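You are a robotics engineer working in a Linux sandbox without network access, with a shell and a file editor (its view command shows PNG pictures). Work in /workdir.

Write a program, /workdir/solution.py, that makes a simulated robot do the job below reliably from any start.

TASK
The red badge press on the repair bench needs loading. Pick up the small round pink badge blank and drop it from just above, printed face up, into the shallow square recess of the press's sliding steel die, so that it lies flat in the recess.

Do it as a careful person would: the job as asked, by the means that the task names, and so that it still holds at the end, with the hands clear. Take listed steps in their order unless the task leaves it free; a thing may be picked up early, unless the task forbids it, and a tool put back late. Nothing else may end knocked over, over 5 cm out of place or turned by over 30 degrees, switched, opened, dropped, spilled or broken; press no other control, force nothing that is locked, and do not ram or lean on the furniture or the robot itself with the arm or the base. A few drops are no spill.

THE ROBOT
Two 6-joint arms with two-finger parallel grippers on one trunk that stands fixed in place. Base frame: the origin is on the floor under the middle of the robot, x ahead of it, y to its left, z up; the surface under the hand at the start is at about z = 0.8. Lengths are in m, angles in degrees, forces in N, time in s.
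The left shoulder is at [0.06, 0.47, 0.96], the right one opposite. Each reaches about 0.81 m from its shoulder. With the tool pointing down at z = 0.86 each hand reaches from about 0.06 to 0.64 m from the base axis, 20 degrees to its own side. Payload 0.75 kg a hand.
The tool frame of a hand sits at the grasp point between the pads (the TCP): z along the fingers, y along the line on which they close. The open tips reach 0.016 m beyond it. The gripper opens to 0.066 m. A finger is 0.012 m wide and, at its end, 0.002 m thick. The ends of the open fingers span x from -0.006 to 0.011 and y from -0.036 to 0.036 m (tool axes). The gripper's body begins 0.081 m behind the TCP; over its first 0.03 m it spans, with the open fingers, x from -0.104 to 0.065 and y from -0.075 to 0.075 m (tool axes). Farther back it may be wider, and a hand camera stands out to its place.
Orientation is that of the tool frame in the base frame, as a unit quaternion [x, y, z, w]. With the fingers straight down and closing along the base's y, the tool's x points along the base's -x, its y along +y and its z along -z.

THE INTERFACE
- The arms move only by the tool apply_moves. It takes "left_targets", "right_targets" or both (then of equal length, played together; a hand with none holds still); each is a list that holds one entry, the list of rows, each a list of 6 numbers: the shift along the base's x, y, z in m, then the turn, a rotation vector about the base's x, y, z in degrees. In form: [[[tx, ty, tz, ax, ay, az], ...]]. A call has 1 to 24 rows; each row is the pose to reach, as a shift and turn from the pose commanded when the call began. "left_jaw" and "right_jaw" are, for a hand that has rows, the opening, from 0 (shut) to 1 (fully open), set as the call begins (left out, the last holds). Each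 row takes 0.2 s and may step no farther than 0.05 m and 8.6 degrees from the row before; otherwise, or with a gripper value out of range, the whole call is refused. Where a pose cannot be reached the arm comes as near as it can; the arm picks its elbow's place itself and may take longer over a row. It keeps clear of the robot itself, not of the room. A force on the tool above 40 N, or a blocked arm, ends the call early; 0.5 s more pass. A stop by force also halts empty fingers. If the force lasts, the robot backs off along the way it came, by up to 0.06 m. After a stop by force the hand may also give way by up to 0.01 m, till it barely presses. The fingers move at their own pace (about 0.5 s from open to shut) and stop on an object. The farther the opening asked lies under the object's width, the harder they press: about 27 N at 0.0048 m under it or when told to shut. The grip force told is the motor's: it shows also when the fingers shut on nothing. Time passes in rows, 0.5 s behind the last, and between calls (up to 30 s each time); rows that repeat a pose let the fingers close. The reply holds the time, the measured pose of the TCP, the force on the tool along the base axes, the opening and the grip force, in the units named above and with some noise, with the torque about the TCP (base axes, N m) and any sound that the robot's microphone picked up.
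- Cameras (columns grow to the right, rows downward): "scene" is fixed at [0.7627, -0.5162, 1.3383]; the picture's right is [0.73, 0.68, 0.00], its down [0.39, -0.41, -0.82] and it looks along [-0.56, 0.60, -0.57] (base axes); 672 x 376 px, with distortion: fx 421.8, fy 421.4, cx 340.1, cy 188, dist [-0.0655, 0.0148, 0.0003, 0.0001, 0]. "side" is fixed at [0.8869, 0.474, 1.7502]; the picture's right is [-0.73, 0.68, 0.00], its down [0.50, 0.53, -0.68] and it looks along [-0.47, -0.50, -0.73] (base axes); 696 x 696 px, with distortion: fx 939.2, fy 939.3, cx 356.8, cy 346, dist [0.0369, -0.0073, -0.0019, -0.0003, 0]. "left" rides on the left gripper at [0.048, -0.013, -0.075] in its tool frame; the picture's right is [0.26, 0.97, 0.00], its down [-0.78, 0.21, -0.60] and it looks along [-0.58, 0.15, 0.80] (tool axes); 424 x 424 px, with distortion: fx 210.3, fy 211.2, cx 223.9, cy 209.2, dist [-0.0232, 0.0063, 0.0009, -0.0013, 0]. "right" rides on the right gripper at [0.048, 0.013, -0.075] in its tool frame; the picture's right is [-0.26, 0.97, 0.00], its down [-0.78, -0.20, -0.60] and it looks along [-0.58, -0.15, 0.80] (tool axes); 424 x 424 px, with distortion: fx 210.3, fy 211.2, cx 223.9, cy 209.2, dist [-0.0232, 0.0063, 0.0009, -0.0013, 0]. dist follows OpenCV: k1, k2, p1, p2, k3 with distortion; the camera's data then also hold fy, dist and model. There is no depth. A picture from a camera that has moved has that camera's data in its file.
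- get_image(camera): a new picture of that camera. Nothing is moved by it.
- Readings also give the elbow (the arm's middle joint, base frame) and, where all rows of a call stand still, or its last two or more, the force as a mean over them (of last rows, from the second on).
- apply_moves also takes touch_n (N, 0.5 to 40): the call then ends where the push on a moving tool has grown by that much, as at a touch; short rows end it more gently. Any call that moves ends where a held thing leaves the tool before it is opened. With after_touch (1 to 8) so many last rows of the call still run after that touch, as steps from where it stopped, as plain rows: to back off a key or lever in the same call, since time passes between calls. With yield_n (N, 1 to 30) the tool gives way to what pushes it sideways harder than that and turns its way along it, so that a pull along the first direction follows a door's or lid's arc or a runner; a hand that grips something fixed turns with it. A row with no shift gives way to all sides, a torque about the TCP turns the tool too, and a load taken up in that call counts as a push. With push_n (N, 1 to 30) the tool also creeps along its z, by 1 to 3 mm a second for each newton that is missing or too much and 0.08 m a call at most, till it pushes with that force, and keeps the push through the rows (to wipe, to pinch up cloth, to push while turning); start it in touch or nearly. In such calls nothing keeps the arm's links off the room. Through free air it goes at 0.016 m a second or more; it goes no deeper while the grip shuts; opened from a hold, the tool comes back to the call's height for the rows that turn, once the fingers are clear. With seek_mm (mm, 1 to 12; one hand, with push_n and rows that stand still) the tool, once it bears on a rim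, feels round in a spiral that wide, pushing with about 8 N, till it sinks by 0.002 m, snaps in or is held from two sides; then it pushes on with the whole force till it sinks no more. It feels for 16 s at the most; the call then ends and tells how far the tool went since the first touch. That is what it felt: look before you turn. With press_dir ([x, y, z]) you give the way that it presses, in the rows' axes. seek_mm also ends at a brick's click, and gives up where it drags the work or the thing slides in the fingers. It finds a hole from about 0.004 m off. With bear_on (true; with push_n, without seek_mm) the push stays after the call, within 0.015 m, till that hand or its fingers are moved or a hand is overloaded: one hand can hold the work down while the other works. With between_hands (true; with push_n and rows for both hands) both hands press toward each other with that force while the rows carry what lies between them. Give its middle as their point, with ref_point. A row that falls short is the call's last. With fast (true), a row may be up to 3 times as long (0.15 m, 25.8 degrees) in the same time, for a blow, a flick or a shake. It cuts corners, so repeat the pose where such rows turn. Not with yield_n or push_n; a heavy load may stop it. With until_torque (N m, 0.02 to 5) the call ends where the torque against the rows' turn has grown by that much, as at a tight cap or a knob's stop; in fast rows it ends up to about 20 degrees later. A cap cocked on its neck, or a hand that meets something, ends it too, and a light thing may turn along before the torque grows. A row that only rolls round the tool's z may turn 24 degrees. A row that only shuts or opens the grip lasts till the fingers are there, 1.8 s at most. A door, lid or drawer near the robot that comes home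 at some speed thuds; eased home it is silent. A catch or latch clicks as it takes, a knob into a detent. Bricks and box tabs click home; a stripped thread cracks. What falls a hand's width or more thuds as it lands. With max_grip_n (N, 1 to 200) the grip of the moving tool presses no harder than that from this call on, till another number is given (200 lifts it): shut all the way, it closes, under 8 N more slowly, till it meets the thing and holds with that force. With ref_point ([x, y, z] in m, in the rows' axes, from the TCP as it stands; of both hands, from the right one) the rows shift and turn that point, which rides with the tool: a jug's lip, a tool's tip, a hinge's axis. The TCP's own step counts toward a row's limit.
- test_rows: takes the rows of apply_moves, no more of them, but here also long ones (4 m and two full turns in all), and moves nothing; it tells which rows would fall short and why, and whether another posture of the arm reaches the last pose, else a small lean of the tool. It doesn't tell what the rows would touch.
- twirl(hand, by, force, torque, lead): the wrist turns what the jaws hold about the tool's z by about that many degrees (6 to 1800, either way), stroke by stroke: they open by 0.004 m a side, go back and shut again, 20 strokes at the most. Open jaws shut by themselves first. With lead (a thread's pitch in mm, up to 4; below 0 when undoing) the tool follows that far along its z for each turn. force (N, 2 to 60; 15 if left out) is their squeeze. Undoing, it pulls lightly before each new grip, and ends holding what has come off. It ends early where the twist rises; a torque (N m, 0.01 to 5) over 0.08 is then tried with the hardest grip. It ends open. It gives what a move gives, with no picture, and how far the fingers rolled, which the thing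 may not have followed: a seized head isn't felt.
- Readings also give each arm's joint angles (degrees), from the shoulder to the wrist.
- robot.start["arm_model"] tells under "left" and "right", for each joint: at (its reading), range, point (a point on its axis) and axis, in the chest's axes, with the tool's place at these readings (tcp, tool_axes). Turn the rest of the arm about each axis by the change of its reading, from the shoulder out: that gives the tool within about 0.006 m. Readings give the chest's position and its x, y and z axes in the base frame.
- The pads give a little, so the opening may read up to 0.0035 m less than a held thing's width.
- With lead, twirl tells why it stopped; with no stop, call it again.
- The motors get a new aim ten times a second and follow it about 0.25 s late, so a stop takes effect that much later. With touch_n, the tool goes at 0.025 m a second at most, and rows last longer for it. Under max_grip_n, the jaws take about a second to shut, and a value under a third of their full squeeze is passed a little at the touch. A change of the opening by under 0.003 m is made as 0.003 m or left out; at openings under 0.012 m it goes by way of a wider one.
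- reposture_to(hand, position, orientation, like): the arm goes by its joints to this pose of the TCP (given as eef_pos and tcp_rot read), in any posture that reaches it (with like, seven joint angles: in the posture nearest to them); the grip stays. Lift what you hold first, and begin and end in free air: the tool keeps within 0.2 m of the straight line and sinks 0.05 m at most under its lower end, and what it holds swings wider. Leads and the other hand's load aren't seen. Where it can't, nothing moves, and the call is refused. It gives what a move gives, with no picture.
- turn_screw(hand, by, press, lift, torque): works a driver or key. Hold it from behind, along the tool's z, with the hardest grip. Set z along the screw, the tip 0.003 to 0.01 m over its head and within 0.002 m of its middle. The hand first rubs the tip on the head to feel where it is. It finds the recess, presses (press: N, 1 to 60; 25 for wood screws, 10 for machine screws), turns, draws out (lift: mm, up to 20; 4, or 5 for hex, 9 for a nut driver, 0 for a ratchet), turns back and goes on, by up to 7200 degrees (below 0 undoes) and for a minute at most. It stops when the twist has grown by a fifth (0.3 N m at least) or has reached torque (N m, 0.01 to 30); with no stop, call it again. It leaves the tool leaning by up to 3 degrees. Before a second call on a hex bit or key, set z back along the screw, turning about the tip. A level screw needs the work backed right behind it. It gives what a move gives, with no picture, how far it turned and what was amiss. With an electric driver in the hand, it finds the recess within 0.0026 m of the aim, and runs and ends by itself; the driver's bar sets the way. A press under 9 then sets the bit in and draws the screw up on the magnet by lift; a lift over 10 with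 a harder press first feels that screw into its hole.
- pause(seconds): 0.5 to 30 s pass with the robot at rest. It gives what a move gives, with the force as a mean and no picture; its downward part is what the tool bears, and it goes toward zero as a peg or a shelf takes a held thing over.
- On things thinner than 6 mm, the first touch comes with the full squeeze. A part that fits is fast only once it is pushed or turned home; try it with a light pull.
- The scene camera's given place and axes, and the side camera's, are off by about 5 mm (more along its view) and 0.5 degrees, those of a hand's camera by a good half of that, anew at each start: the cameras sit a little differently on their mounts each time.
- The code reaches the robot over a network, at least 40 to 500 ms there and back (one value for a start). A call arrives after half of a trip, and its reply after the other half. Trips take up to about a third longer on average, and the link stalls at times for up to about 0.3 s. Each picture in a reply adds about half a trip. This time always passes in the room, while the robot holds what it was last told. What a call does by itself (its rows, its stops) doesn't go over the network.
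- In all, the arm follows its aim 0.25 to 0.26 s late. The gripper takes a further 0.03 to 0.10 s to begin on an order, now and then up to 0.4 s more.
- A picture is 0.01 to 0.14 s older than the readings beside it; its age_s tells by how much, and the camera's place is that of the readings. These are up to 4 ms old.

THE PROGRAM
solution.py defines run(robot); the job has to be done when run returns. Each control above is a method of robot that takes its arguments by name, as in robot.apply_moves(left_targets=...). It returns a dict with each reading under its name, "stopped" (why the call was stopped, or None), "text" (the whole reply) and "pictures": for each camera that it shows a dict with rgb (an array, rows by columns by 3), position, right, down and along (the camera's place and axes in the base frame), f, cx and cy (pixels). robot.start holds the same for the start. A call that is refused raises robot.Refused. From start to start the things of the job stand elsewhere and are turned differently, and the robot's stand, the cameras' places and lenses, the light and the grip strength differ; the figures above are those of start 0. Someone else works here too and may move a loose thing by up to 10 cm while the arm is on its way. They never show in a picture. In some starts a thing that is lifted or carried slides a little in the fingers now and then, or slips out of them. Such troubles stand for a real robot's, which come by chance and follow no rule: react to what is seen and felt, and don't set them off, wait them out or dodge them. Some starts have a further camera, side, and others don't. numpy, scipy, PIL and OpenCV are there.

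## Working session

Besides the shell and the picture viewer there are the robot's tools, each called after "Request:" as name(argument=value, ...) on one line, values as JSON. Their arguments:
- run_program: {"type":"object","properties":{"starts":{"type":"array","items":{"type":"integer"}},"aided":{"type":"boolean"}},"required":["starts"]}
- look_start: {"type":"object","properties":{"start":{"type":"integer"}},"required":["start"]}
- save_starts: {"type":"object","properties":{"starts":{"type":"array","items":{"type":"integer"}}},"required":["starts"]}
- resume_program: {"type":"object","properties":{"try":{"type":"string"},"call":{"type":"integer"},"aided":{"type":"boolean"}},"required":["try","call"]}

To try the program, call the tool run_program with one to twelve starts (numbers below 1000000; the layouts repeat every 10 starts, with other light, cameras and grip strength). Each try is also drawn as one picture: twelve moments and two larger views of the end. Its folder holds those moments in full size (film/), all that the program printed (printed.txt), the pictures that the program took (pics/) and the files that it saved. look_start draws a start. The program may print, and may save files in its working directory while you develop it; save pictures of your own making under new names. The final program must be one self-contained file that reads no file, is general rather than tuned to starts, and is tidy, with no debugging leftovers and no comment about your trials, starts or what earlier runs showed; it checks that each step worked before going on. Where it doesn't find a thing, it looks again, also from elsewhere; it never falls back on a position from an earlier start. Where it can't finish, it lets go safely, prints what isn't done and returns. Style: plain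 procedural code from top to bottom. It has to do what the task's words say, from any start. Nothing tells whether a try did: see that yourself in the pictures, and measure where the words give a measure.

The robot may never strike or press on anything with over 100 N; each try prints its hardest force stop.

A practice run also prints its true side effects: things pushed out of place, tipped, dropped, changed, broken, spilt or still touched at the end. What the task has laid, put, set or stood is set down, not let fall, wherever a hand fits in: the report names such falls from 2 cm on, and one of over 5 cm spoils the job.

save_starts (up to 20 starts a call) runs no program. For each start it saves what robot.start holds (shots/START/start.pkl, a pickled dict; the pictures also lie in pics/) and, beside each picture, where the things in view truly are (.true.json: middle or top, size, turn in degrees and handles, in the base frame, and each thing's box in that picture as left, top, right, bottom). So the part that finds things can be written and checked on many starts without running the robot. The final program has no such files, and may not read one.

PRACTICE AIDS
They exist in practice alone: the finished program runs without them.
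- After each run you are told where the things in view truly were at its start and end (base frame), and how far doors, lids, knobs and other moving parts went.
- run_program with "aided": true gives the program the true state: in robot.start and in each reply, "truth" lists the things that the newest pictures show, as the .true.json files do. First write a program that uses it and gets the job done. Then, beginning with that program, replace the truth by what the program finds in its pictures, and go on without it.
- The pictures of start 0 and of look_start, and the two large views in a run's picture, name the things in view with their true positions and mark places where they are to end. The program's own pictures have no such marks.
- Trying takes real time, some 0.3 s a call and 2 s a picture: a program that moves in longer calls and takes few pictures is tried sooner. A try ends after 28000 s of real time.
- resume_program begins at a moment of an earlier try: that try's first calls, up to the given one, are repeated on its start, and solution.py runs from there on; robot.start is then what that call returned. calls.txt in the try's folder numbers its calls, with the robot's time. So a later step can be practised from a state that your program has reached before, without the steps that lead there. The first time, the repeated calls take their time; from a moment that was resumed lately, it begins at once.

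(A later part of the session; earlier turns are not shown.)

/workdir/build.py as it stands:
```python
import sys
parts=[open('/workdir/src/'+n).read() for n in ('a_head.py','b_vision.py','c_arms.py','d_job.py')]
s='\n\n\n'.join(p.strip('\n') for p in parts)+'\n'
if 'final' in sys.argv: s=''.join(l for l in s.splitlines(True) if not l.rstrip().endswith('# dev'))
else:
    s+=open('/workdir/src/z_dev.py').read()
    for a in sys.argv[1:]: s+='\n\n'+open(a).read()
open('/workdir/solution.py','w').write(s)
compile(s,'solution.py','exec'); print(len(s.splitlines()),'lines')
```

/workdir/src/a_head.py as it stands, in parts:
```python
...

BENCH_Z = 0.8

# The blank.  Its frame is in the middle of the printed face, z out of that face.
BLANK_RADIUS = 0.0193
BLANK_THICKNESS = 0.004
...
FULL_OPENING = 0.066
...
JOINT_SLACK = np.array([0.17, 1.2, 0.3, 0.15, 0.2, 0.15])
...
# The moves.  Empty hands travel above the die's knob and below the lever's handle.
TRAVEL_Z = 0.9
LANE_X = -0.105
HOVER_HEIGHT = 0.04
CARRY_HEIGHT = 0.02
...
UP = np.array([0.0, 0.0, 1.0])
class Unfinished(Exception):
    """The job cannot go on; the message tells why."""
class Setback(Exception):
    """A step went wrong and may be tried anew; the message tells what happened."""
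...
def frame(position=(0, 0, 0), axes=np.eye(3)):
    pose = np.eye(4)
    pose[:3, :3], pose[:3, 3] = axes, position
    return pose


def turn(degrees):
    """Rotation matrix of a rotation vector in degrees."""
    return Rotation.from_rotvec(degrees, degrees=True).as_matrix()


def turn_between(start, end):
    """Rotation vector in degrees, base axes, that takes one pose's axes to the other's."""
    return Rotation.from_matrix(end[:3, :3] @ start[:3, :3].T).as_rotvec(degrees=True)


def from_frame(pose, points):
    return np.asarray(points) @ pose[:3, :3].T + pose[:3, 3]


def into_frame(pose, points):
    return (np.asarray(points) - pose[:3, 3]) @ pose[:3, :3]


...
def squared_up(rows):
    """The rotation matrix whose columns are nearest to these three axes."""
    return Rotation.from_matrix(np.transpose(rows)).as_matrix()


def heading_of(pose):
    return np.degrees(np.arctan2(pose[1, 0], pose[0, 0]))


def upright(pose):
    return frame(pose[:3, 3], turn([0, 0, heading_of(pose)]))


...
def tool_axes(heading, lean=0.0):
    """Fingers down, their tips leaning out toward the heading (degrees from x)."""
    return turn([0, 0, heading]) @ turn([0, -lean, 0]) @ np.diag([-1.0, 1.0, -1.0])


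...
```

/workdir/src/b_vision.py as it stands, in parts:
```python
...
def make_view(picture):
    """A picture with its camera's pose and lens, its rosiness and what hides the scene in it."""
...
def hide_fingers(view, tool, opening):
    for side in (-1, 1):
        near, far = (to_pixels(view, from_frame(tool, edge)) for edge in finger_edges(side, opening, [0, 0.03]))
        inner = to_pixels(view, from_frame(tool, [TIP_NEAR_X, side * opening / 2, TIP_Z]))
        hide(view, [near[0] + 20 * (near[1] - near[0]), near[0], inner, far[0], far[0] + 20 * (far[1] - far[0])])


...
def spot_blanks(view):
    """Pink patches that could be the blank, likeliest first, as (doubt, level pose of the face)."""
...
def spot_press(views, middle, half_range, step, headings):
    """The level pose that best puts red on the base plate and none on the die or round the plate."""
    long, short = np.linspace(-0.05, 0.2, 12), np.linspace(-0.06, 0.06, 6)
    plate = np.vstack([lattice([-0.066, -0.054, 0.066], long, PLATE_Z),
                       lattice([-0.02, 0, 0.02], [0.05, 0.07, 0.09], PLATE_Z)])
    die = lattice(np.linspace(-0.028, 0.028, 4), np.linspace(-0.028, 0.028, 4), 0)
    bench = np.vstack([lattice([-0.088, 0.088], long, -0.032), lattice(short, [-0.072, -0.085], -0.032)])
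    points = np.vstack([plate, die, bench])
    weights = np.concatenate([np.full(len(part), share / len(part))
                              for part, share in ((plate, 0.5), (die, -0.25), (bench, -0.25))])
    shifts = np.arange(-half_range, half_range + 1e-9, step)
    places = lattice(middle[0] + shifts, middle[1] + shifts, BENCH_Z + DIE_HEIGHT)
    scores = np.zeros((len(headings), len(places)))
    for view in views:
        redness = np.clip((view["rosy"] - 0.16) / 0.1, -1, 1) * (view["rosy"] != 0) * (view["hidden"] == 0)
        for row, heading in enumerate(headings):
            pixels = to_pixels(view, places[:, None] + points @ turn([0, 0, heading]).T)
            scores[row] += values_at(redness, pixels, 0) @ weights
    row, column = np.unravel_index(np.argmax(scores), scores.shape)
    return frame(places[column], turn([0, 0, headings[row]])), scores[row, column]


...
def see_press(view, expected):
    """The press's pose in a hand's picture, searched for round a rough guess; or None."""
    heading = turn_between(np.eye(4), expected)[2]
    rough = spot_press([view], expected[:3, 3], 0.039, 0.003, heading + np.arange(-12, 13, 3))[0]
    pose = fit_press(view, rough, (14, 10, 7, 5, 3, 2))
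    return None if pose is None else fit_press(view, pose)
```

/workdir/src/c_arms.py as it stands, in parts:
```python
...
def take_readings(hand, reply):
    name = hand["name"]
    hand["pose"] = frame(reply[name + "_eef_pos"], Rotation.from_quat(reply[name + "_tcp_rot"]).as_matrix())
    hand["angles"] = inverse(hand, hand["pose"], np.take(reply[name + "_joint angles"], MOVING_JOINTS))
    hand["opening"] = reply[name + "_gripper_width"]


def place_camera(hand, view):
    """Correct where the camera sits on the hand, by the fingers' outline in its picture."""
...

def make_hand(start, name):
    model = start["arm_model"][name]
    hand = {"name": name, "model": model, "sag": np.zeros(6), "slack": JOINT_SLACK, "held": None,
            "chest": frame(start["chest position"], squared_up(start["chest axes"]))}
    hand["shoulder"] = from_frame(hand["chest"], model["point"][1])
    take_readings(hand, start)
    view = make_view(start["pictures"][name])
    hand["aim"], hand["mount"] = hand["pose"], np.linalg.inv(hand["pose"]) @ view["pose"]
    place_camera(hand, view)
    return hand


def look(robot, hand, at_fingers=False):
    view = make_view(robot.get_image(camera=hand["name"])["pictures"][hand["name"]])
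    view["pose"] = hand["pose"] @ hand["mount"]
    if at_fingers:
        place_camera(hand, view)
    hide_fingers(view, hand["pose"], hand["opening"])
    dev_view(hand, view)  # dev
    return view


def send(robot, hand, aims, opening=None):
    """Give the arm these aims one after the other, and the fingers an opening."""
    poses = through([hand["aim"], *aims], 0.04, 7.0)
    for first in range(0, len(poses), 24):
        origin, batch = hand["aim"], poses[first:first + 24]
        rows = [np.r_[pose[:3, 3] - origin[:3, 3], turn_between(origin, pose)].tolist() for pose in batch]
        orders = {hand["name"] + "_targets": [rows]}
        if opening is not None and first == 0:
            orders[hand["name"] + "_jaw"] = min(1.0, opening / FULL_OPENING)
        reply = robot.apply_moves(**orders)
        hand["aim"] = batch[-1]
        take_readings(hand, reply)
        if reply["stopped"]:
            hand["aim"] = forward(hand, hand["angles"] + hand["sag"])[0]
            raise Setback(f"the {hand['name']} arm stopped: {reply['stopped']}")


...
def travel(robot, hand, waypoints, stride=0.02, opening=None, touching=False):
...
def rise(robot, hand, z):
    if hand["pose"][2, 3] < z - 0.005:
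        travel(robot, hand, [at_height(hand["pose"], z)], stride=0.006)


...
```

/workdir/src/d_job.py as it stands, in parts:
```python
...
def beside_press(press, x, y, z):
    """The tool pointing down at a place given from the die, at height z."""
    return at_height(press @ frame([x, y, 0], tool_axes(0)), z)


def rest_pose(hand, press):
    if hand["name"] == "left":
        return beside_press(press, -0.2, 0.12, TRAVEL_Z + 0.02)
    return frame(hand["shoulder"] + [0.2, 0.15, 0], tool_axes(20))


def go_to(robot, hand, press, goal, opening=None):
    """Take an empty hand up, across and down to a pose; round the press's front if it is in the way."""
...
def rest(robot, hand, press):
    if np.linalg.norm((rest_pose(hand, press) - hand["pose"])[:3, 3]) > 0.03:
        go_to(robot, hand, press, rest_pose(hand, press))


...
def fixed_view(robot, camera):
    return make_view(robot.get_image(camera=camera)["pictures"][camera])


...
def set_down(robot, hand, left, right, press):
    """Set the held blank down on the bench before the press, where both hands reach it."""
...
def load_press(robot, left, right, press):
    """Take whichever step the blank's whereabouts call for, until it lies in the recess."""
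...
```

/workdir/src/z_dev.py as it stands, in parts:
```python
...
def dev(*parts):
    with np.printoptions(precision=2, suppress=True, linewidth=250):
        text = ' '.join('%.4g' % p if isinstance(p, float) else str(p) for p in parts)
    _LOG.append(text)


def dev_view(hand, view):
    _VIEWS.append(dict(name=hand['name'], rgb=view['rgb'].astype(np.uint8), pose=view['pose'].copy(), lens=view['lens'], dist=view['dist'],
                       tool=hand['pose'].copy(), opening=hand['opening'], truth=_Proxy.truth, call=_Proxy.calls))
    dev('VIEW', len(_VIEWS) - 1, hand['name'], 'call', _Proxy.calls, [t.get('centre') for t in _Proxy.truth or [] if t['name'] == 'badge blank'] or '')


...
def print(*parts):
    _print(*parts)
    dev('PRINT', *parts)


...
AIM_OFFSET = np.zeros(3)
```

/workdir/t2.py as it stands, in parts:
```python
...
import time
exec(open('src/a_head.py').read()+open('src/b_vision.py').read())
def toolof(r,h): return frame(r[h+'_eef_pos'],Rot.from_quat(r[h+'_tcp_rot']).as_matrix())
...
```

```bash
cd /workdir && cat src/d_job.py; cat src/z_dev.py; cat rep.py; cat t6.py
```

```text
# ---------------------------------------------------------------- getting about

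def beside_press(press, x, y, z):
    """The tool pointing down at a place given from the die, at height z."""
    return at_height(press @ frame([x, y, 0], tool_axes(0)), z)


def rest_pose(hand, press):
    if hand["name"] == "left":
        return beside_press(press, -0.2, 0.12, TRAVEL_Z + 0.02)
    return frame(hand["shoulder"] + [0.2, 0.15, 0], tool_axes(20))


def go_to(robot, hand, press, goal, opening=None):
    """Take an empty hand up, across and down to a pose; round the press's front if it is in the way."""
    here = hand["pose"]
    up, over = (at_height(pose, max(pose[2, 3], TRAVEL_Z)) for pose in (here, goal))
    gate = beside_press(press, -0.2, -0.04, TRAVEL_Z)
    backed = frame([gate[0, 3], *up[1:3, 3]], up[:3, :3])
    routes = [[up, over], [up, gate, over], [up, backed, gate, over]]
    rooms = [clearance(through(route, 0.02, 8.0), FULL_OPENING, press) for route in routes]
    dev('go_to rooms', np.array(rooms) * 1e3)  # dev
    travel(robot, hand, [*routes[np.argmax(np.minimum(rooms, 0.012))], goal], opening=opening)


def rest(robot, hand, press):
    if np.linalg.norm((rest_pose(hand, press) - hand["pose"])[:3, 3]) > 0.03:
        go_to(robot, hand, press, rest_pose(hand, press))


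# ---------------------------------------------------------------- finding things

def fixed_view(robot, camera):
    return make_view(robot.get_image(camera=camera)["pictures"][camera])


def find_press(robot, left, right):
    """The press's upright pose: roughly from a fixed camera, then from close by."""
    here = left["pose"]
    travel(robot, right, [rest_pose(right, None)])
    travel(robot, left, [frame([0.2, here[1, 3], here[2, 3]], tool_axes(0)),
                         frame([0.2, here[1, 3], TRAVEL_Z + 0.02], tool_axes(0))])
    for x, y in ((-0.03, -0.03), (-0.06, -0.01), (-0.04, -0.06)):
        views = [fixed_view(robot, "scene")]
        rough, _ = spot_press(views, (0.45, 0.1), 0.3, 0.015, np.arange(-30, 31, 15))
        rough, score = spot_press(views, rough[:3, 3], 0.024, 0.004, heading_of(rough) + np.arange(-12, 13, 4))
        dev('rough press', rough[:3, 3] * 1e3, heading_of(rough), score)  # dev
        if score < 0.45:
            continue
        go_to(robot, left, rough, beside_press(rough, x, y, TRAVEL_Z), FULL_OPENING)
        press = see_press(look(robot, left), rough)
        if press is not None:
            dev('press', press[:3, 3] * 1e3, turn_between(np.eye(4), press))  # dev
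            return upright(press)
    raise Unfinished("the press's die was not found")


def find_blank(robot, left, right, press, last_hand):
    """The blank's pose: from the hand last used, from the fixed cameras, or from the hands at other places."""
    rise(robot, last_hand, TRAVEL_Z - 0.02)
    if last_hand["opening"] < PICK_OPENING - 0.004:
        set_fingers(robot, last_hand, PICK_OPENING)
    blank = see_blank(look(robot, last_hand))
    if blank is not None:
        return blank

    rest(robot, last_hand, press)
    cameras = [camera for camera in ("scene", "side") if camera in robot.start["pictures"]]
    spots = [spot for camera in cameras for spot in spot_blanks(fixed_view(robot, camera))]
    doubt, blank = min(spots, key=lambda spot: spot[0], default=(np.inf, None))
    dev('spots', [(round(d, 2), (p[:3, 3] * 1e3).round()) for d, p in spots[:3]])  # dev
    if doubt < 0.45:
        return blank

    for hand, x, y, z in ((right, -0.12, -0.3, 0.98), (right, -0.02, -0.28, 0.95), (right, -0.14, -0.2, 0.95),
                          (left, -0.12, -0.04, 0.92), (left, -0.03, -0.03, 0.9), (left, -0.2, 0.1, 0.95)):
        rest(robot, right if hand is left else left, press)
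        go_to(robot, hand, press, beside_press(press, x, y, z), FULL_OPENING)
        blank = see_blank(look(robot, hand))
        if blank is not None:
            return blank
    raise Unfinished("no blank was found with its printed face up")


def see_die(view, press, blank):
    hide_blank(view, blank)
    die = fit_press(view, press, (8, 5, 3, 2, 2))
    if die is None:
        die = see_press(view, press)
    if die is None:
        raise Setback("the die was lost from sight")
    return die


# ---------------------------------------------------------------- picking up

def bearing(hand, place):
    outward = place - hand["shoulder"]
    return np.degrees(np.arctan2(outward[1], outward[0]))


def grip_pose(blank, heading, lean, height):
    """The tool astride the blank, with the fingertips so high above the blank's underside."""
    axes = tool_axes(heading, lean)
    behind = turn([0, 0, heading]) @ [0.0047 * np.exp(-lean / 20), 0, 0]
    corner = UP * (height - BLANK_THICKNESS) - behind
    return blank @ frame(corner - axes @ [TIP_NEAR_X, 0, TIP_Z], axes)


def choose_grip(left, right, press, blank):
    """The hand, heading and lean that reach the blank and keep clear of the press; the left if it can."""
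    options = []
    for hand, most_lean, cost in ((left, 15, 0), (right, 45, 30)):
        outward = bearing(hand, blank[:3, 3])
        for heading in outward + np.arange(-90, 91, 10):
            for lean in range(0, most_lean + 1, 3):
                low = grip_pose(blank, heading, lean, 0)
                high = at_height(low, max(TRAVEL_Z, low[2, 3] + HOVER_HEIGHT))
                if within_reach(hand, high):
                    room = clearance([low, high], PICK_OPENING, press, blank[2, 3] + 0.003)
                    options.append((cost + lean + 0.05 * abs(heading - outward / 2) + 6000 * max(0, 0.015 - room),
                                    room, hand, heading, lean))
                    break
    options = [option for option in options if option[1] > 0.002]
    if not options:
        raise Unfinished("no hand can get at the blank")
    dev('grip', *[o['name'] if isinstance(o, dict) else o for o in min(options, key=lambda option: option[0])])  # dev
    return min(options, key=lambda option: option[0])[2:]


def pick_up(robot, hand, press, blank, heading, lean):
    """Come down astride the blank, guided by the hand's camera, take it by its rim and lift it."""
    go_to(robot, hand, press, grip_pose(blank, heading, lean, HOVER_HEIGHT), PICK_OPENING)
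    planned = blank
    for height, across, upright_miss in ((HOVER_HEIGHT, 0.004, 0.015), (0.009, 0.0015, 0.004)):
        for trial in range(10):
            if trial or height < HOVER_HEIGHT:
                steer(robot, hand, grip_pose(blank, heading, lean, height))
            before, blank = blank, see_blank(look(robot, hand, at_fingers=trial == 0), blank)
            if blank is None or np.linalg.norm((blank - planned)[:2, 3]) > 0.03:
                raise Setback("the blank is not where it was seen")
            miss = (grip_pose(blank, heading, lean, height) - hand["pose"])[:3, 3]
            dev('  blank', blank[:3, 3] * 1e3, np.degrees(blank[:2, 2]), 'miss', miss * 1e3, turn_between(hand['pose'], grip_pose(blank, heading, lean, height)))  # dev
            still = np.linalg.norm((blank - before)[:3, 3]) < 0.003
            if still and np.linalg.norm(miss[:2]) < across and abs(miss[2]) < upright_miss:
                break
        else:
            raise Setback("the fingers did not come into line with the blank")

    for depth in (0.002, 0.004, 0.007):
        travel(robot, hand, [grip_pose(blank, heading, lean, -depth)], stride=0.004, touching=True)
        blank = see_blank(look(robot, hand), blank)
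        if blank is None:
            raise Setback("the blank is not between the fingers")
        miss = (grip_pose(blank, heading, lean, 0) - hand["pose"])[:3, 3]
        dev('  down', miss * 1e3, turn_between(hand['pose'], grip_pose(blank, heading, lean, 0)))  # dev
        if np.linalg.norm(miss[:2]) > 0.004:
            raise Setback("the fingers came down askew")
        if miss[2] > -0.0008:
            break

    set_fingers(robot, hand, 0.0)
    if abs(hand["opening"] - 2 * BLANK_RADIUS) > 0.005:
        raise Setback("the fingers missed the blank")
    hand["held"] = np.linalg.inv(hand["pose"]) @ blank
    rise(robot, hand, hand["pose"][2, 3] + CARRY_HEIGHT)


def check_held(hand, view):
    """The pose of the blank in the hand, measured anew, as it may slide in the fingers or slip out."""
    blank = see_blank(view, hand["pose"] @ hand["held"]) if hand["opening"] > 0.03 else None
    if blank is None:
        hand["held"] = None
        raise Setback("the blank is no longer in the hand")
    hand["held"] = np.linalg.inv(hand["pose"]) @ blank
    dev('  held', hand['held'][:3, 3] * 1e3, np.degrees(hand['held'][:2, 2]), 'w', hand['opening'])  # dev
    return blank


# ---------------------------------------------------------------- carrying

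def holding_at(hand, place, heading):
    """The tool pose, at this heading, that puts the held blank's underside flat on a place."""
    axes = tool_axes(heading)
    axes = level_axes(axes @ hand["held"][:3, 2]).T @ axes
    return place @ frame(UP * BLANK_THICKNESS - axes @ hand["held"][:3, 3], axes)


def carry(robot, hand, press, place, heading):
    """Carry the blank low along the press's front, to above a place given from the die."""
    start = into_frame(press, check_held(hand, look(robot, hand))[:3, 3])
    facing = heading_of(np.linalg.inv(press) @ hand["pose"] @ frame(axes=tool_axes(0)))
    corners = [(start[0], start[1], facing), (min(start[0], LANE_X), start[1], facing),
               (min(place[0], LANE_X), place[1], heading), (place[0], place[1], heading)]
    low_boxes = PRESS_BOXES[PRESS_BOXES[:, 1, 2] < 0.03]
    waypoints = []
    for step in through([frame([x, y, 0], turn([0, 0, angle])) for x, y, angle in corners], 0.01, 3.5):
        x, y = step[:2, 3]
        beneath = (abs(np.clip([x, y], low_boxes[:, 0, :2], low_boxes[:, 1, :2]) - [x, y]) < [0.04, 0.036]).all(1)
        z = np.max(low_boxes[beneath, 1, 2] + ENTRY_GAP, initial=CARRY_HEIGHT - DIE_HEIGHT)
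        waypoints.append(holding_at(hand, press @ frame([x, y, z]), heading_of(step)))
    travel(robot, hand, waypoints, stride=0.012)


def set_down(robot, hand, left, right, press):
    """Set the held blank down on the bench before the press, where both hands reach it."""
    places = lattice(np.linspace(-0.11, -0.05, 7), np.linspace(-0.2, -0.11, 10), 0)
    place = min(places, key=lambda p: max(np.linalg.norm(from_frame(press, p) - h["shoulder"]) for h in (left, right)))
    heading = bearing(hand, from_frame(press, place)) - heading_of(press)
    carry(robot, hand, press, place, heading)
    check_held(hand, look(robot, hand))
    for depth in (0.005, 0.01, 0.015):
        goal = holding_at(hand, at_height(press @ frame(place), BENCH_Z - depth), heading)
        travel(robot, hand, [goal], stride=0.004, touching=True)
        if hand["pose"][2, 3] > goal[2, 3] + 0.003:
            break
    set_fingers(robot, hand, PICK_OPENING)
    hand["held"] = None


# ---------------------------------------------------------------- loading the die

def drop_into_recess(robot, hand, press):
    """Bring the blank in from the press's front, centre it just above the recess and let it go."""
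    if np.linalg.norm((hand["pose"] - press)[:2, 3]) > 0.03:
        carry(robot, hand, press, (-0.07, 0), 0)
    die = press
    for trial in range(40):
        view = look(robot, hand)
        blank = check_held(hand, view)
        die = see_die(view, die, blank)
        x, y, gap = into_frame(die, from_frame(blank, -BLANK_THICKNESS * UP)) - AIM_OFFSET  # dev
        tilt, off_centre = angle_between(blank[:3, 2], die[:3, 2]), max(abs(x), abs(y))
        dev('  over die', np.array([x, y, gap]) * 1e3, 'tilt', tilt, 'die', die[:3, 3] * 1e3, turn_between(np.eye(4), die))  # dev
        if off_centre < 0.00035 + 0.00001 * trial and abs(gap - DROP_GAP) < 0.0015 and tilt < 3.5:
            set_fingers(robot, hand, 2 * BLANK_RADIUS + 0.008)
            hand["held"] = None
            rise(robot, hand, hand["pose"][2, 3] + 0.02)
            return
        if off_centre < 0.008:
            place = [0, 0, DROP_GAP]
        elif gap < ENTRY_GAP - 0.005:
            place = [x, y, ENTRY_GAP]
        else:
            place = [0, 0, ENTRY_GAP]
        place = place + AIM_OFFSET  # dev
        steer(robot, hand, holding_at(hand, die @ frame(place), 0))
    raise Setback("the blank did not come into line with the recess")


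def lies_in_recess(robot, hand, press):
    """Look at the die from above: does the blank lie flat on the floor of the recess?"""
    go_to(robot, hand, press, beside_press(press, -0.005, 0, TRAVEL_Z - 0.01), PICK_OPENING)
    view = look(robot, hand)
    blank = see_blank(view, press @ frame([0, 0, BLANK_THICKNESS - RECESS_DEPTH]))
    if blank is None:
        raise Setback("the blank is not on the die")
    die = see_die(view, press, blank)
    x, y, z = into_frame(die, from_frame(blank, -BLANK_THICKNESS * UP))
    tilt = angle_between(blank[:3, 2], die[:3, 2])
    dev('  lies', np.array([x, y, z]) * 1e3, np.degrees(die[:3, :2].T @ blank[:3, 2]))  # dev
    return max(abs(x), abs(y)) < 0.002 and z < 0.001 - RECESS_DEPTH and tilt < 2.2


def load_press(robot, left, right, press):
    """Take whichever step the blank's whereabouts call for, until it lies in the recess."""
    hand = left
    for _ in range(24):
        try:
            if right["held"] is not None:
                set_down(robot, right, left, right, press)
            elif left["held"] is not None:
                drop_into_recess(robot, left, press)
            else:
                blank = find_blank(robot, left, right, press, hand)
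                if np.linalg.norm((blank - press)[:2, 3]) < 0.02:
                    rest(robot, right, press)
                    if lies_in_recess(robot, left, press):
                        return
                hand, heading, lean = choose_grip(left, right, press, blank)
                rest(robot, right if hand is left else left, press)
                pick_up(robot, hand, press, blank, heading, lean)
        except Setback as setback:
            print(f"Trying again: {setback}.")
    raise Unfinished("too many steps went wrong")


def run(robot):
    left, right = make_hand(robot.start, "left"), make_hand(robot.start, "right")
    press = find_press(robot, left, right)
    load_press(robot, left, right, press)
    rest(robot, left, press)
    print("The blank lies flat in the die's recess, printed face up.")


# ================================================================ development only
import pickle as _pickle, traceback as _tb
_LOG, _VIEWS = [], []


def dev(*parts):
    with np.printoptions(precision=2, suppress=True, linewidth=250):
        text = ' '.join('%.4g' % p if isinstance(p, float) else str(p) for p in parts)
    _LOG.append(text)


def dev_view(hand, view):
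    _VIEWS.append(dict(name=hand['name'], rgb=view['rgb'].astype(np.uint8), pose=view['pose'].copy(), lens=view['lens'], dist=view['dist'],
                       tool=hand['pose'].copy(), opening=hand['opening'], truth=_Proxy.truth, call=_Proxy.calls))
    dev('VIEW', len(_VIEWS) - 1, hand['name'], 'call', _Proxy.calls, [t.get('centre') for t in _Proxy.truth or [] if t['name'] == 'badge blank'] or '')


class _Proxy:
    truth, calls = None, 0

    def __init__(self, robot):
        self.robot, self.start, self.Refused = robot, robot.start, robot.Refused

    def __getattr__(self, name):
        def call(**kw):
            reply = getattr(self.robot, name)(**kw)
            _Proxy.calls += 1
            _Proxy.truth = reply.get('truth')
            if name == 'apply_moves':
                h = 'left' if 'left_targets' in kw else 'right'
                extra = [l for l in reply['text'].split('\n') if 'sound' in l.lower() or 'heard' in l.lower()]
                dev('   call', _Proxy.calls, 't', float(reply['time']), 'F', reply[h + '_force'], 'w', reply[h + '_gripper_width'], reply[h + '_grip_force'], reply['stopped'] or '', extra or '')
            return reply
        return call


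_run, _print = run, print


def print(*parts):
    _print(*parts)
    dev('PRINT', *parts)


def run(robot):
    try:
        _run(_Proxy(robot))
    except Exception:
        _print(_tb.format_exc())
        dev(_tb.format_exc())
    finally:
        open('dev.txt', 'w').write('\n'.join(_LOG) + '\n')
        _pickle.dump(_VIEWS, open('views.pkl', 'wb'))
AIM_OFFSET = np.zeros(3)
import sys,glob,re
# short report of the newest (or given) run
n=sys.argv[1] if len(sys.argv)>1 else sorted(glob.glob('/workdir/runs/*'))[-1].split('/')[-1][:3]
for d in sorted(glob.glob(f'/workdir/runs/{n}_*'),key=lambda d:int(d.split('start')[1])):
    L=open(d+'/dev.txt').read().split('\n')
    g=lambda k:[l.strip() for l in L if l.strip().startswith(k)]
    od=g('over die'); F=[max(abs(float(x)) for x in re.search(r'F \[(.*?)\]',l).group(1).split(',')) for l in g('call')]
    print(d.split('/')[-1],'calls',len(F),'maxF %.0f'%max(F),'die its',len(od),'mingap %.1f'%min([float(re.search(r'\[(.*?)\]',l).group(1).split()[2]) for l in od] or [99]),'|',od[-1][9:].split(' die ')[0] if od else '','|',*g('lies'))
    print('    ',' ; '.join(' '.join(l.split()[2:]) for l in g('grip')),'|',' '.join(l.split('] [')[0]+']' for l in g('down')))
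    for l in g('PRINT')+g('Traceback')+[l for l in g('call') if not re.search(r'w [\d.e-]+ [\d.e-]+$',l)]:
        if 'lies flat' not in l: print('    !',l[:220])
from util import *
import time
exec(open('solution.py').read())
def rough(vs):
    P,sc=spot_press(vs,(0.45,0.1),0.3,0.015,np.arange(-30,31,15)); return spot_press(vs,P[:3,3],0.024,0.004,heading_of(P)+np.arange(-12,13,4))
ims=[]
for s in range(40):
    d,T=load(s); c=np.array(T['badge press die cup']['top']); o=''
    V={k:make_view(p) for k,p in d['pictures'].items()}
    for h in('left','right'):
        H=make_hand(d,h); V[h]['pose']=H['pose']@H['mount']; hide_fingers(V[h],H['pose'],0.066)
    f=lambda P:'%4.0f %4.0f %3.0f'%(*((P[:2,3]-c[:2])*1000),heading_of(P))
    for ks in (['scene'],['side'],['left'],['right'],list(V)):
        if ks[0] in V: P,sc=rough([V[k] for k in ks]); o+=' |%s s%.2f'%(f(P),sc/len(ks))
        else: o+=' |'+' '*19
    P=rough([V['scene']])[0]
    for h in('left','right'):
        Q=see_press(V[h],P); o+=' || '+(f(Q) if Q is not None else '      -      ')
    print('%2d'%s,o,V['scene']['pose'][:3,3].round(2))
    if s<20: ims.append(cv2.resize(d['pictures']['scene']['rgb'],(256,144),interpolation=cv2.INTER_AREA))
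save('m_a.png',grid(ims,5))
```

```bash
cd /workdir && python - <<'EOF'
import re
p='src/c_arms.py'; s=open(p).read()
old=s[s.index('def make_hand'):s.index('def send(')]
new='''def make_hand(start, name):
    model = start["arm_model"][name]
    hand = {"name": name, "model": model, "sag": np.zeros(6), "slack": JOINT_SLACK, "held": None,
            "chest": frame(start["chest position"], squared_up(start["chest axes"]))}
    hand["shoulder"] = from_frame(hand["chest"], model["point"][1])
    take_readings(hand, start)
    hand["aim"] = hand["pose"]
    hand["mount"] = np.linalg.inv(hand["pose"]) @ make_view(start["pictures"][name])["pose"]
    return hand


def hand_view(hand, picture, at_fingers):
    view = make_view(picture)
    view["pose"] = hand["pose"] @ hand["mount"]
    if at_fingers:
        place_camera(hand, view)
    hide_fingers(view, hand["pose"], hand["opening"])
    dev_view(hand, view)  # dev
    return view


def look(robot, hand, at_fingers=False):
    return hand_view(hand, robot.get_image(camera=hand["name"])["pictures"][hand["name"]], at_fingers)


'''
s=s.replace(old,new); open(p,'w').write(s)

p='src/d_job.py'; s=open(p).read()
old=s[s.index('def fixed_view'):s.index('def find_blank')]
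new='''def fixed_views(robot):
    return [make_view(robot.get_image(camera=camera)["pictures"][camera])
            for camera in FIXED_CAMERAS if camera in robot.start["pictures"]]


def find_press(robot, left, right):
    """The press's upright pose: roughly from all the cameras together, then from close by."""
    pictures = robot.start["pictures"]
    views = [make_view(pictures[camera]) for camera in FIXED_CAMERAS if camera in pictures]
    views += [hand_view(hand, pictures[hand["name"]], at_fingers=True) for hand in (left, right)]
    travel(robot, right, [rest_pose(right, None)])
    for attempt, lookout_y in enumerate((left["pose"][1, 3], 0.3, 0.0, 0.15)):
        try:
            backed = frame([LOOKOUT_X, *left["pose"][1:3, 3]], tool_axes(0))
            travel(robot, left, [backed, frame([LOOKOUT_X, lookout_y, TRAVEL_Z + 0.02], tool_axes(0))])
            views = (fixed_views(robot) if attempt else views) + [look(robot, left)]
            rough, _ = spot_press(views, (0.45, 0.1), 0.3, 0.015, np.arange(-30, 31, 15))
            rough, score = spot_press(views, rough[:3, 3], 0.024, 0.004, heading_of(rough) + np.arange(-12, 13, 4))
            dev('rough press', rough[:3, 3] * 1e3, heading_of(rough), score)  # dev
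            if score < 0.35:
                raise Setback("the press is not in plain sight")
            go_to(robot, left, rough, beside_press(rough, -0.03 - 0.01 * attempt, -0.03, TRAVEL_Z), FULL_OPENING)
            press = see_press(look(robot, left), rough)
            if press is None:
                raise Setback("the die is not where the press was seen")
            dev('press', press[:3, 3] * 1e3, turn_between(np.eye(4), press))  # dev
            return upright(press)
        except Setback as setback:
            print(f"Looking again: {setback}.")
    raise Unfinished("the press's die was not found")


'''
s=s.replace(old,new)
s=s.replace('''    cameras = [camera for camera in ("scene", "side") if camera in robot.start["pictures"]]
    spots = [spot for camera in cameras for spot in spot_blanks(fixed_view(robot, camera))]
''','''    spots = [spot for view in fixed_views(robot) for spot in spot_blanks(view)]
''')
s=s.replace('''        x, y, gap = into_frame(die, from_frame(blank, -BLANK_THICKNESS * UP)) - AIM_OFFSET  # dev
''','''        x, y, gap = into_frame(die, from_frame(blank, -BLANK_THICKNESS * UP))
        x, y, gap = np.array([x, y, gap]) - aim_offset()  # dev
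''').replace("place = place + AIM_OFFSET  # dev","place = place + aim_offset()  # dev")
s=s.replace('''            hand["held"] = None
            rise(robot, hand, hand["pose"][2, 3] + 0.02)
''','''            hand["held"] = None
            AIM_OFFSETS[:1] = []  # dev
            rise(robot, hand, hand["pose"][2, 3] + 0.02)
''')
old=s[s.index('def run(robot)'):]
new='''def withdraw(robot, hand, left, right, press):
    """Set down what the hand still holds and take it clear of the press."""
    for _ in range(3):
        try:
            if hand["held"] is not None:
                set_down(robot, hand, left, right, press)
            rest(robot, hand, press)
            return
        except (Setback, robot.Refused) as setback:
            print(f"Withdrawing again: {setback}.")
    print(f"Not done: the {hand['name']} hand is not clear of the work.")


def run(robot):
    left, right = make_hand(robot.start, "left"), make_hand(robot.start, "right")
    press = None
    try:
        press = find_press(robot, left, right)
        load_press(robot, left, right, press)
        print("The blank lies flat in the die's recess, printed face up.")
    except (Unfinished, Setback, robot.Refused) as reason:
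        print(f"Not done: the blank is not in the die's recess, as {reason}.")
    if press is not None:
        for hand in (right, left):
            withdraw(robot, hand, left, right, press)
'''
s=s.replace(old,new); open(p,'w').write(s)

p='src/b_vision.py'; s=open(p).read()
s=s.replace("    return frame(places[column], turn([0, 0, headings[row]])), scores[row, column]\n","    return frame(places[column], turn([0, 0, headings[row]])), scores[row, column] / len(views)\n")
s=s.replace("    heading = turn_between(np.eye(4), expected)[2]\n    rough = spot_press([view], expected[:3, 3], 0.039, 0.003, heading + np.arange(-12, 13, 3))[0]","    rough = spot_press([view], expected[:3, 3], 0.039, 0.003, heading_of(expected) + np.arange(-12, 13, 3))[0]")
open(p,'w').write(s)

p='src/a_head.py'; s=open(p).read()
s=s.replace("BENCH_Z = 0.8\n",'BENCH_Z = 0.8\nFIXED_CAMERAS = ("scene", "side")\n').replace("TRAVEL_Z = 0.9\n","TRAVEL_Z = 0.9\nLOOKOUT_X = 0.2\n")
open(p,'w').write(s)
p='src/z_dev.py'; s=open(p).read()
s=s.replace("AIM_OFFSET = np.zeros(3)","AIM_OFFSETS = []\n\n\ndef aim_offset():\n    return np.array(AIM_OFFSETS[0] if AIM_OFFSETS else np.zeros(3))\n")
open(p,'w').write(s)
EOF
python build.py
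```

```text
973 lines
```

Request:
run_program(starts=[7,6,8,9,11,13], aided=true)

```text
start 7: the program ran to its end; ended at 65 s after 42 calls; force stops 0; side effects: none; picture: runs/014_start7/film.png
truly, at the start (base frame, m): badge blank middle [0.394, 0.029, 0.802], turned 73.0 degrees; badge press die cup top [0.41, 0.16, 0.837], turned 0.0 degrees; badge press lever middle [0.41, 0.239, 1.139], turned to -0.0 degrees (shut 0.0, open 55.0); badge press ram middle [0.41, 0.275, 0.9], slid to 0.0 (shut 0.0, open 0.029); battery tester bay spring middle [0.545, 0.004, 0.827], slid to -0.0 (shut 0.0, open 0.003); battery tester test button middle [0.57, -0.034, 0.829], slid to -0.0 (shut 0.0, open 0.002); badge press die middle [0.41, 0.155, 0.829], slid to 0.0 (shut 0.0, open 0.115); battery tester middle [0.585, -0.015, 0.816], turned -90.0 degrees; badge press middle [0.41, 0.24, 0.895], turned 0.0 degrees; yellow patch cable middle [0.601, -0.21, 0.804]; flat batteries tray middle [0.56, 0.145, 0.808], turned -90.0 degrees; battery middle [0.69, 0.049, 0.811], turned -90.0 degrees; felt bench block middle [0.715, -0.005, 0.812], turned -90.0 degrees; battery middle [0.69, 0.083, 0.811], turned -90.0 degrees; solder reel middle [0.56, 0.28, 0.813], turned -90.0 degrees; battery tray middle [0.69, 0.1, 0.807], turned -90.0 degrees
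truly, at the end (base frame, m): badge blank middle [0.41, 0.16, 0.839], turned 81.0 degrees; badge press die cup top [0.41, 0.16, 0.837], turned 0.0 degrees; badge press ram middle [0.41, 0.275, 0.9], slid to 0.0 (shut 0.0, open 0.029); badge press middle [0.41, 0.24, 0.895], turned 0.0 degrees; badge press die middle [0.41, 0.155, 0.829], slid to 0.0 (shut 0.0, open 0.115); badge press lever middle [0.41, 0.239, 1.139], turned to -0.0 degrees (shut 0.0, open 55.0); solder reel middle [0.56, 0.28, 0.813], turned -90.0 degrees; grey patch cable middle [0.601, -0.36, 0.804]; flat batteries tray middle [0.56, 0.145, 0.808], turned -90.0 degrees; yellow patch cable middle [0.601, -0.21, 0.804]; pedal board middle [0.58, 0.42, 0.81], turned -95.0 degrees; cassette middle [0.57, -0.56, 0.804], turned -98.0 degrees; battery tester bay spring middle [0.545, 0.004, 0.827], slid to -0.0 (shut 0.0, open 0.003); battery tester test button middle [0.57, -0.034, 0.829], slid to -0.0 (shut 0.0, open 0.002)
truly, parts that move: badge press lever turns from 0 (shut) to 55 (open) degrees: -0 at the start, -0 to -0 on the way, -0 at the end; badge press ram slides from 0 (shut) to 29 (open) mm: 0 at the start, 0 to 0 on the way, 0 at the end; battery tester bay spring slides from 0 (shut) to 3 (open) mm: -0 at the start, -0 to -0 on the way, -0 at the end; battery tester test button slides from 0 (shut) to 2 (open) mm: -0 at the start, -0 to -0 on the way, -0 at the end; badge press die slides from 0 (shut) to 115 (open) mm: 0 at the start, 0 to 0 on the way, 0 at the end
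The blank lies flat in the die's recess, printed face up.

start 6: the program ran to its end; ended at 105 s after 61 calls; force stops 0; side effects: none; picture: runs/014_start6/film.png
truly, at the start (base frame, m): badge blank middle [0.371, -0.101, 0.802], turned -2.0 degrees; badge press die cup top [0.41, 0.11, 0.837], turned 0.0 degrees; badge press lever middle [0.41, 0.189, 1.139], turned to -0.0 degrees (shut 0.0, open 55.0); badge press ram middle [0.41, 0.225, 0.9], slid to 0.0 (shut 0.0, open 0.029); badge press die middle [0.41, 0.105, 0.829], slid to 0.0 (shut 0.0, open 0.115); badge press middle [0.41, 0.19, 0.895], turned 0.0 degrees; battery tester test button middle [0.57, -0.084, 0.829], slid to -0.0 (shut 0.0, open 0.002); battery tester middle [0.585, -0.065, 0.816], turned -90.0 degrees; flat batteries tray middle [0.56, 0.095, 0.808], turned -90.0 degrees; yellow patch cable middle [0.601, -0.26, 0.804]; solder reel middle [0.56, 0.23, 0.813], turned -90.0 degrees
truly, at the end (base frame, m): badge blank middle [0.41, 0.11, 0.839], turned 73.0 degrees; badge press die cup top [0.41, 0.11, 0.837], turned 0.0 degrees; badge press ram middle [0.41, 0.225, 0.9], slid to 0.0 (shut 0.0, open 0.029); badge press middle [0.41, 0.19, 0.895], turned 0.0 degrees; badge press die middle [0.41, 0.105, 0.829], slid to 0.0 (shut 0.0, open 0.115); badge press lever middle [0.41, 0.189, 1.139], turned to -0.0 degrees (shut 0.0, open 55.0); solder reel middle [0.56, 0.23, 0.813], turned -90.0 degrees; yellow patch cable middle [0.601, -0.26, 0.804]; grey patch cable middle [0.601, -0.41, 0.804]; flat batteries tray middle [0.56, 0.095, 0.808], turned -90.0 degrees; battery tester test button middle [0.57, -0.084, 0.829], slid to -0.0 (shut 0.0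, open 0.002); pedal board middle [0.58, 0.37, 0.81], turned -95.0 degrees; battery tester middle [0.585, -0.065, 0.816], turned -90.0 degrees
truly, parts that move: badge press lever turns from 0 (shut) to 55 (open) degrees: -0 at the start, -0 to -0 on the way, -0 at the end; badge press ram slides from 0 (shut) to 29 (open) mm: 0 at the start, 0 to 0 on the way, 0 at the end; badge press die slides from 0 (shut) to 115 (open) mm: 0 at the start, 0 to 0 on the way, 0 at the end; battery tester test button slides from 0 (shut) to 2 (open) mm: -0 at the start, -0 to -0 on the way, -0 at the end; battery tester bay spring slides from 0 (shut) to 3 (open) mm: -0 at the start, -0 to -0 on the way, -0 at the end
The blank lies flat in the die's recess, printed face up.

start 8: the program ran to its end; ended at 104 s after 62 calls; force stops 0; side effects: none; picture: runs/014_start8/film.png
truly, at the start (base frame, m): badge blank middle [0.407, -0.06, 0.802], turned -91.0 degrees; badge press die cup top [0.41, 0.16, 0.837], turned 0.0 degrees; badge press lever middle [0.41, 0.239, 1.139], turned to -0.0 degrees (shut 0.0, open 55.0); badge press ram middle [0.41, 0.275, 0.9], slid to 0.0 (shut 0.0, open 0.029); badge press die middle [0.41, 0.155, 0.829], slid to 0.0 (shut 0.0, open 0.115); badge press middle [0.41, 0.24, 0.895], turned 0.0 degrees; battery tester bay spring middle [0.545, 0.004, 0.827], slid to -0.0 (shut 0.0, open 0.003); battery tester test button middle [0.57, -0.034, 0.829], slid to -0.0 (shut 0.0, open 0.002); battery tester middle [0.585, -0.015, 0.816], turned -90.0 degrees; flat batteries tray middle [0.56, 0.145, 0.808], turned -90.0 degrees; yellow patch cable middle [0.601, -0.21, 0.804]; solder reel middle [0.56, 0.28,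 0.813], turned -90.0 degrees; grey patch cable middle [0.601, -0.36, 0.804]; pedal board middle [0.58, 0.42, 0.81], turned -95.0 degrees; brass tip cleaner middle [0.67, 0.26, 0.815], turned -90.0 degrees; battery middle [0.69, 0.049, 0.811], turned -90.0 degrees
truly, at the end (base frame, m): badge blank middle [0.41, 0.16, 0.839], turned -27.0 degrees; badge press die cup top [0.41, 0.16, 0.837], turned 0.0 degrees; badge press ram middle [0.41, 0.275, 0.9], slid to 0.0 (shut 0.0, open 0.029); badge press middle [0.41, 0.24, 0.895], turned 0.0 degrees; badge press die middle [0.41, 0.155, 0.829], slid to 0.0 (shut 0.0, open 0.115); badge press lever middle [0.41, 0.239, 1.139], turned to -0.0 degrees (shut 0.0, open 55.0); solder reel middle [0.56, 0.28, 0.813], turned -90.0 degrees; grey patch cable middle [0.601, -0.36, 0.804]; yellow patch cable middle [0.601, -0.21, 0.804]; flat batteries tray middle [0.56, 0.145, 0.808], turned -90.0 degrees; pedal board middle [0.58, 0.42, 0.81], turned -95.0 degrees; cassette middle [0.57, -0.56, 0.804], turned -98.0 degrees; battery tester test button middle [0.57, -0.034, 0.829], slid to -0.0 (shut 0.0, open 0.002); battery tester bay spring middle [0.545, 0.004, 0.827], slid to -0.0 (shut 0.0, open 0.003)
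truly, parts that move: badge press lever turns from 0 (shut) to 55 (open) degrees: -0 at the start, -0 to -0 on the way, -0 at the end; badge press ram slides from 0 (shut) to 29 (open) mm: 0 at the start, 0 to 0 on the way, 0 at the end; badge press die slides from 0 (shut) to 115 (open) mm: 0 at the start, 0 to 0 on the way, 0 at the end; battery tester bay spring slides from 0 (shut) to 3 (open) mm: -0 at the start, -0 to -0 on the way, -0 at the end; battery tester test button slides from 0 (shut) to 2 (open) mm: -0 at the start, -0 to -0 on the way, -0 at the end
The blank lies flat in the die's recess, printed face up.

start 9: the program ran to its end; ended at 125 s after 82 calls; force stops 0; side effects: none; picture: runs/014_start9/film.png
truly, at the start (base frame, m): badge blank middle [0.503, -0.177, 0.802], turned -148.0 degrees; badge press die cup top [0.46, 0.06, 0.837], turned 0.0 degrees; badge press ram middle [0.46, 0.175, 0.9], slid to 0.0 (shut 0.0, open 0.029); badge press lever middle [0.46, 0.139, 1.139], turned to -0.0 degrees (shut 0.0, open 55.0); badge press middle [0.46, 0.14, 0.895], turned 0.0 degrees; badge press die middle [0.46, 0.055, 0.829], slid to 0.0 (shut 0.0, open 0.115); battery tester bay spring middle [0.595, -0.096, 0.827], slid to -0.0 (shut 0.0, open 0.003); battery tester test button middle [0.62, -0.134, 0.829], slid to -0.0 (shut 0.0, open 0.002); battery tester middle [0.635, -0.115, 0.816], turned -90.0 degrees; solder reel middle [0.61, 0.18, 0.813], turned -90.0 degrees; flat batteries tray middle [0.61, 0.045, 0.808], turned -90.0 degrees; yellow patch cable middle [0.651, -0.31, 0.804]; pedal board middle [0.63, 0.32, 0.81], turned -95.0 degrees; battery middle [0.74, -0.051, 0.811], turned -90.0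 degrees; brass tip cleaner middle [0.72, 0.16, 0.815], turned -90.0 degrees; felt bench block middle [0.765, -0.105, 0.812], turned -90.0 degrees
truly, at the end (base frame, m): badge blank middle [0.46, 0.06, 0.839], turned -76.0 degrees; badge press die cup top [0.46, 0.06, 0.837], turned 0.0 degrees; badge press ram middle [0.46, 0.175, 0.9], slid to 0.0 (shut 0.0, open 0.029); badge press middle [0.46, 0.14, 0.895], turned 0.0 degrees; badge press die middle [0.46, 0.055, 0.829], slid to 0.0 (shut 0.0, open 0.115); badge press lever middle [0.46, 0.139, 1.139], turned to -0.0 degrees (shut 0.0, open 55.0); solder reel middle [0.61, 0.18, 0.813], turned -90.0 degrees; flat batteries tray middle [0.61, 0.045, 0.808], turned -90.0 degrees; pedal board middle [0.63, 0.32, 0.81], turned -95.0 degrees; yellow patch cable middle [0.651, -0.31, 0.804]; battery tester bay spring middle [0.595, -0.096, 0.827], slid to -0.0 (shut 0.0, open 0.003); battery tester test button middle [0.62, -0.134, 0.829], slid to -0.0 (shut 0.0, open 0.002); grey patch cable middle [0.651, -0.46, 0.804]
truly, parts that move: badge press ram slides from 0 (shut) to 29 (open) mm: 0 at the start, 0 to 0 on the way, 0 at the end; badge press lever turns from 0 (shut) to 55 (open) degrees: -0 at the start, -0 to -0 on the way, -0 at the end; badge press die slides from 0 (shut) to 115 (open) mm: 0 at the start, 0 to 0 on the way, 0 at the end; battery tester bay spring slides from 0 (shut) to 3 (open) mm: -0 at the start, -0 to -0 on the way, -0 at the end; battery tester test button slides from 0 (shut) to 2 (open) mm: -0 at the start, -0 to -0 on the way, -0 at the end
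Trying again: the blank is not where it was seen.
The blank lies flat in the die's recess, printed face up.

start 11: the program ran to its end; ended at 77 s after 49 calls; force stops 0; side effects: none; picture: runs/014_start11/film.png
truly, at the start (base frame, m): badge blank middle [0.352, -0.094, 0.802], turned -146.0 degrees; badge press die cup top [0.41, 0.11, 0.837], turned 0.0 degrees; badge press ram middle [0.41, 0.225, 0.9], slid to 0.0 (shut 0.0, open 0.029); badge press lever middle [0.41, 0.189, 1.139], turned to -0.0 degrees (shut 0.0, open 55.0); badge press die middle [0.41, 0.105, 0.829], slid to 0.0 (shut 0.0, open 0.115); badge press middle [0.41, 0.19, 0.895], turned 0.0 degrees; flat batteries tray middle [0.56, 0.095, 0.808], turned -90.0 degrees; solder reel middle [0.56, 0.23, 0.813], turned -90.0 degrees; battery tester bay spring middle [0.545, -0.046, 0.827], slid to -0.0 (shut 0.0, open 0.003); battery tester test button middle [0.57, -0.084, 0.829], slid to -0.0 (shut 0.0, open 0.002); battery tester middle [0.585, -0.065, 0.816], turned -90.0 degrees; pedal board middle [0.58, 0.37, 0.81], turned -95.0 degrees
truly, at the end (base frame, m): badge blank middle [0.41, 0.11, 0.839], turned -117.0 degrees; badge press die cup top [0.41, 0.11, 0.837], turned 0.0 degrees; badge press ram middle [0.41, 0.225, 0.9], slid to 0.0 (shut 0.0, open 0.029); badge press middle [0.41, 0.19, 0.895], turned 0.0 degrees; badge press die middle [0.41, 0.105, 0.829], slid to 0.0 (shut 0.0, open 0.115); badge press lever middle [0.41, 0.189, 1.139], turned to -0.0 degrees (shut 0.0, open 55.0); solder reel middle [0.56, 0.23, 0.813], turned -90.0 degrees; yellow patch cable middle [0.601, -0.26, 0.804]; grey patch cable middle [0.601, -0.41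, 0.804]; flat batteries tray middle [0.56, 0.095, 0.808], turned -90.0 degrees; pedal board middle [0.58, 0.37, 0.81], turned -95.0 degrees; battery tester test button middle [0.57, -0.084, 0.829], slid to -0.0 (shut 0.0, open 0.002); battery tester bay spring middle [0.545, -0.046, 0.827], slid to -0.0 (shut 0.0, open 0.003); battery tester middle [0.585, -0.065, 0.816], turned -90.0 degrees
truly, parts that move: badge press ram slides from 0 (shut) to 29 (open) mm: 0 at the start, 0 to 0 on the way, 0 at the end; badge press lever turns from 0 (shut) to 55 (open) degrees: -0 at the start, -0 to -0 on the way, -0 at the end; badge press die slides from 0 (shut) to 115 (open) mm: 0 at the start, 0 to 0 on the way, 0 at the end; battery tester bay spring slides from 0 (shut) to 3 (open) mm: -0 at the start, -0 to -0 on the way, -0 at the end; battery tester test button slides from 0 (shut) to 2 (open) mm: -0 at the start, -0 to -0 on the way, -0 at the end
Trying again: the blank is not where it was seen.
The blank lies flat in the die's recess, printed face up.

start 13: the program ran to its end; ended at 73 s after 48 calls; force stops 0; side effects: none; picture: runs/014_start13/film.png
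truly, at the start (base frame, m): badge blank middle [0.419, -0.006, 0.802], turned 175.0 degrees; badge press die cup top [0.41, 0.11, 0.837], turned 0.0 degrees; badge press lever middle [0.41, 0.189, 1.139], turned to -0.0 degrees (shut 0.0, open 55.0); badge press ram middle [0.41, 0.225, 0.9], slid to 0.0 (shut 0.0, open 0.029); badge press middle [0.41, 0.19, 0.895], turned 0.0 degrees; badge press die middle [0.41, 0.105, 0.829], slid to 0.0 (shut 0.0, open 0.115); battery tester bay spring middle [0.545, -0.046, 0.827], slid to -0.0 (shut 0.0, open 0.003); battery tester test button middle [0.57, -0.084, 0.829], slid to -0.0 (shut 0.0, open 0.002); solder reel middle [0.56, 0.23, 0.813], turned -90.0 degrees; battery tester middle [0.585, -0.065, 0.816], turned -90.0 degrees; flat batteries tray middle [0.56, 0.095, 0.808], turned -90.0 degrees; yellow patch cable middle [0.601, -0.26, 0.804]; pedal board middle [0.58, 0.37, 0.81], turned -95.0 degrees; brass tip cleaner middle [0.67, 0.21, 0.815], turned -90.0 degrees; battery middle [0.69, -0.001, 0.811], turned -90.0 degrees; battery middle [0.69, 0.101, 0.811], turned -90.0 degrees
truly, at the end (base frame, m): badge blank middle [0.41, 0.11, 0.839], turned -153.0 degrees; badge press die cup top [0.41, 0.11, 0.837], turned 0.0 degrees; badge press ram middle [0.41, 0.225, 0.9], slid to 0.0 (shut 0.0, open 0.029); badge press middle [0.41, 0.19, 0.895], turned 0.0 degrees; badge press die middle [0.41, 0.105, 0.829], slid to 0.0 (shut 0.0, open 0.115); badge press lever middle [0.41, 0.189, 1.139], turned to -0.0 degrees (shut 0.0, open 55.0); solder reel middle [0.56, 0.23, 0.813], turned -90.0 degrees; yellow patch cable middle [0.601, -0.26, 0.804]; grey patch cable middle [0.601, -0.41, 0.804]; flat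 batteries tray middle [0.56, 0.095, 0.808], turned -90.0 degrees; pedal board middle [0.58, 0.37, 0.81], turned -95.0 degrees; battery tester test button middle [0.57, -0.084, 0.829], slid to -0.0 (shut 0.0, open 0.002); battery tester bay spring middle [0.545, -0.046, 0.827], slid to -0.0 (shut 0.0, open 0.003); battery tester middle [0.585, -0.065, 0.816], turned -90.0 degrees
truly, parts that move: badge press lever turns from 0 (shut) to 55 (open) degrees: -0 at the start, -0 to -0 on the way, -0 at the end; badge press ram slides from 0 (shut) to 29 (open) mm: 0 at the start, 0 to 0 on the way, 0 at the end; badge press die slides from 0 (shut) to 115 (open) mm: 0 at the start, 0 to 0 on the way, 0 at the end; battery tester bay spring slides from 0 (shut) to 3 (open) mm: -0 at the start, -0 to -0 on the way, -0 at the end; battery tester test button slides from 0 (shut) to 2 (open) mm: -0 at the start, -0 to -0 on the way, -0 at the end
Trying again: the blank is not where it was seen.
The blank lies flat in the die's recess, printed face up.
```

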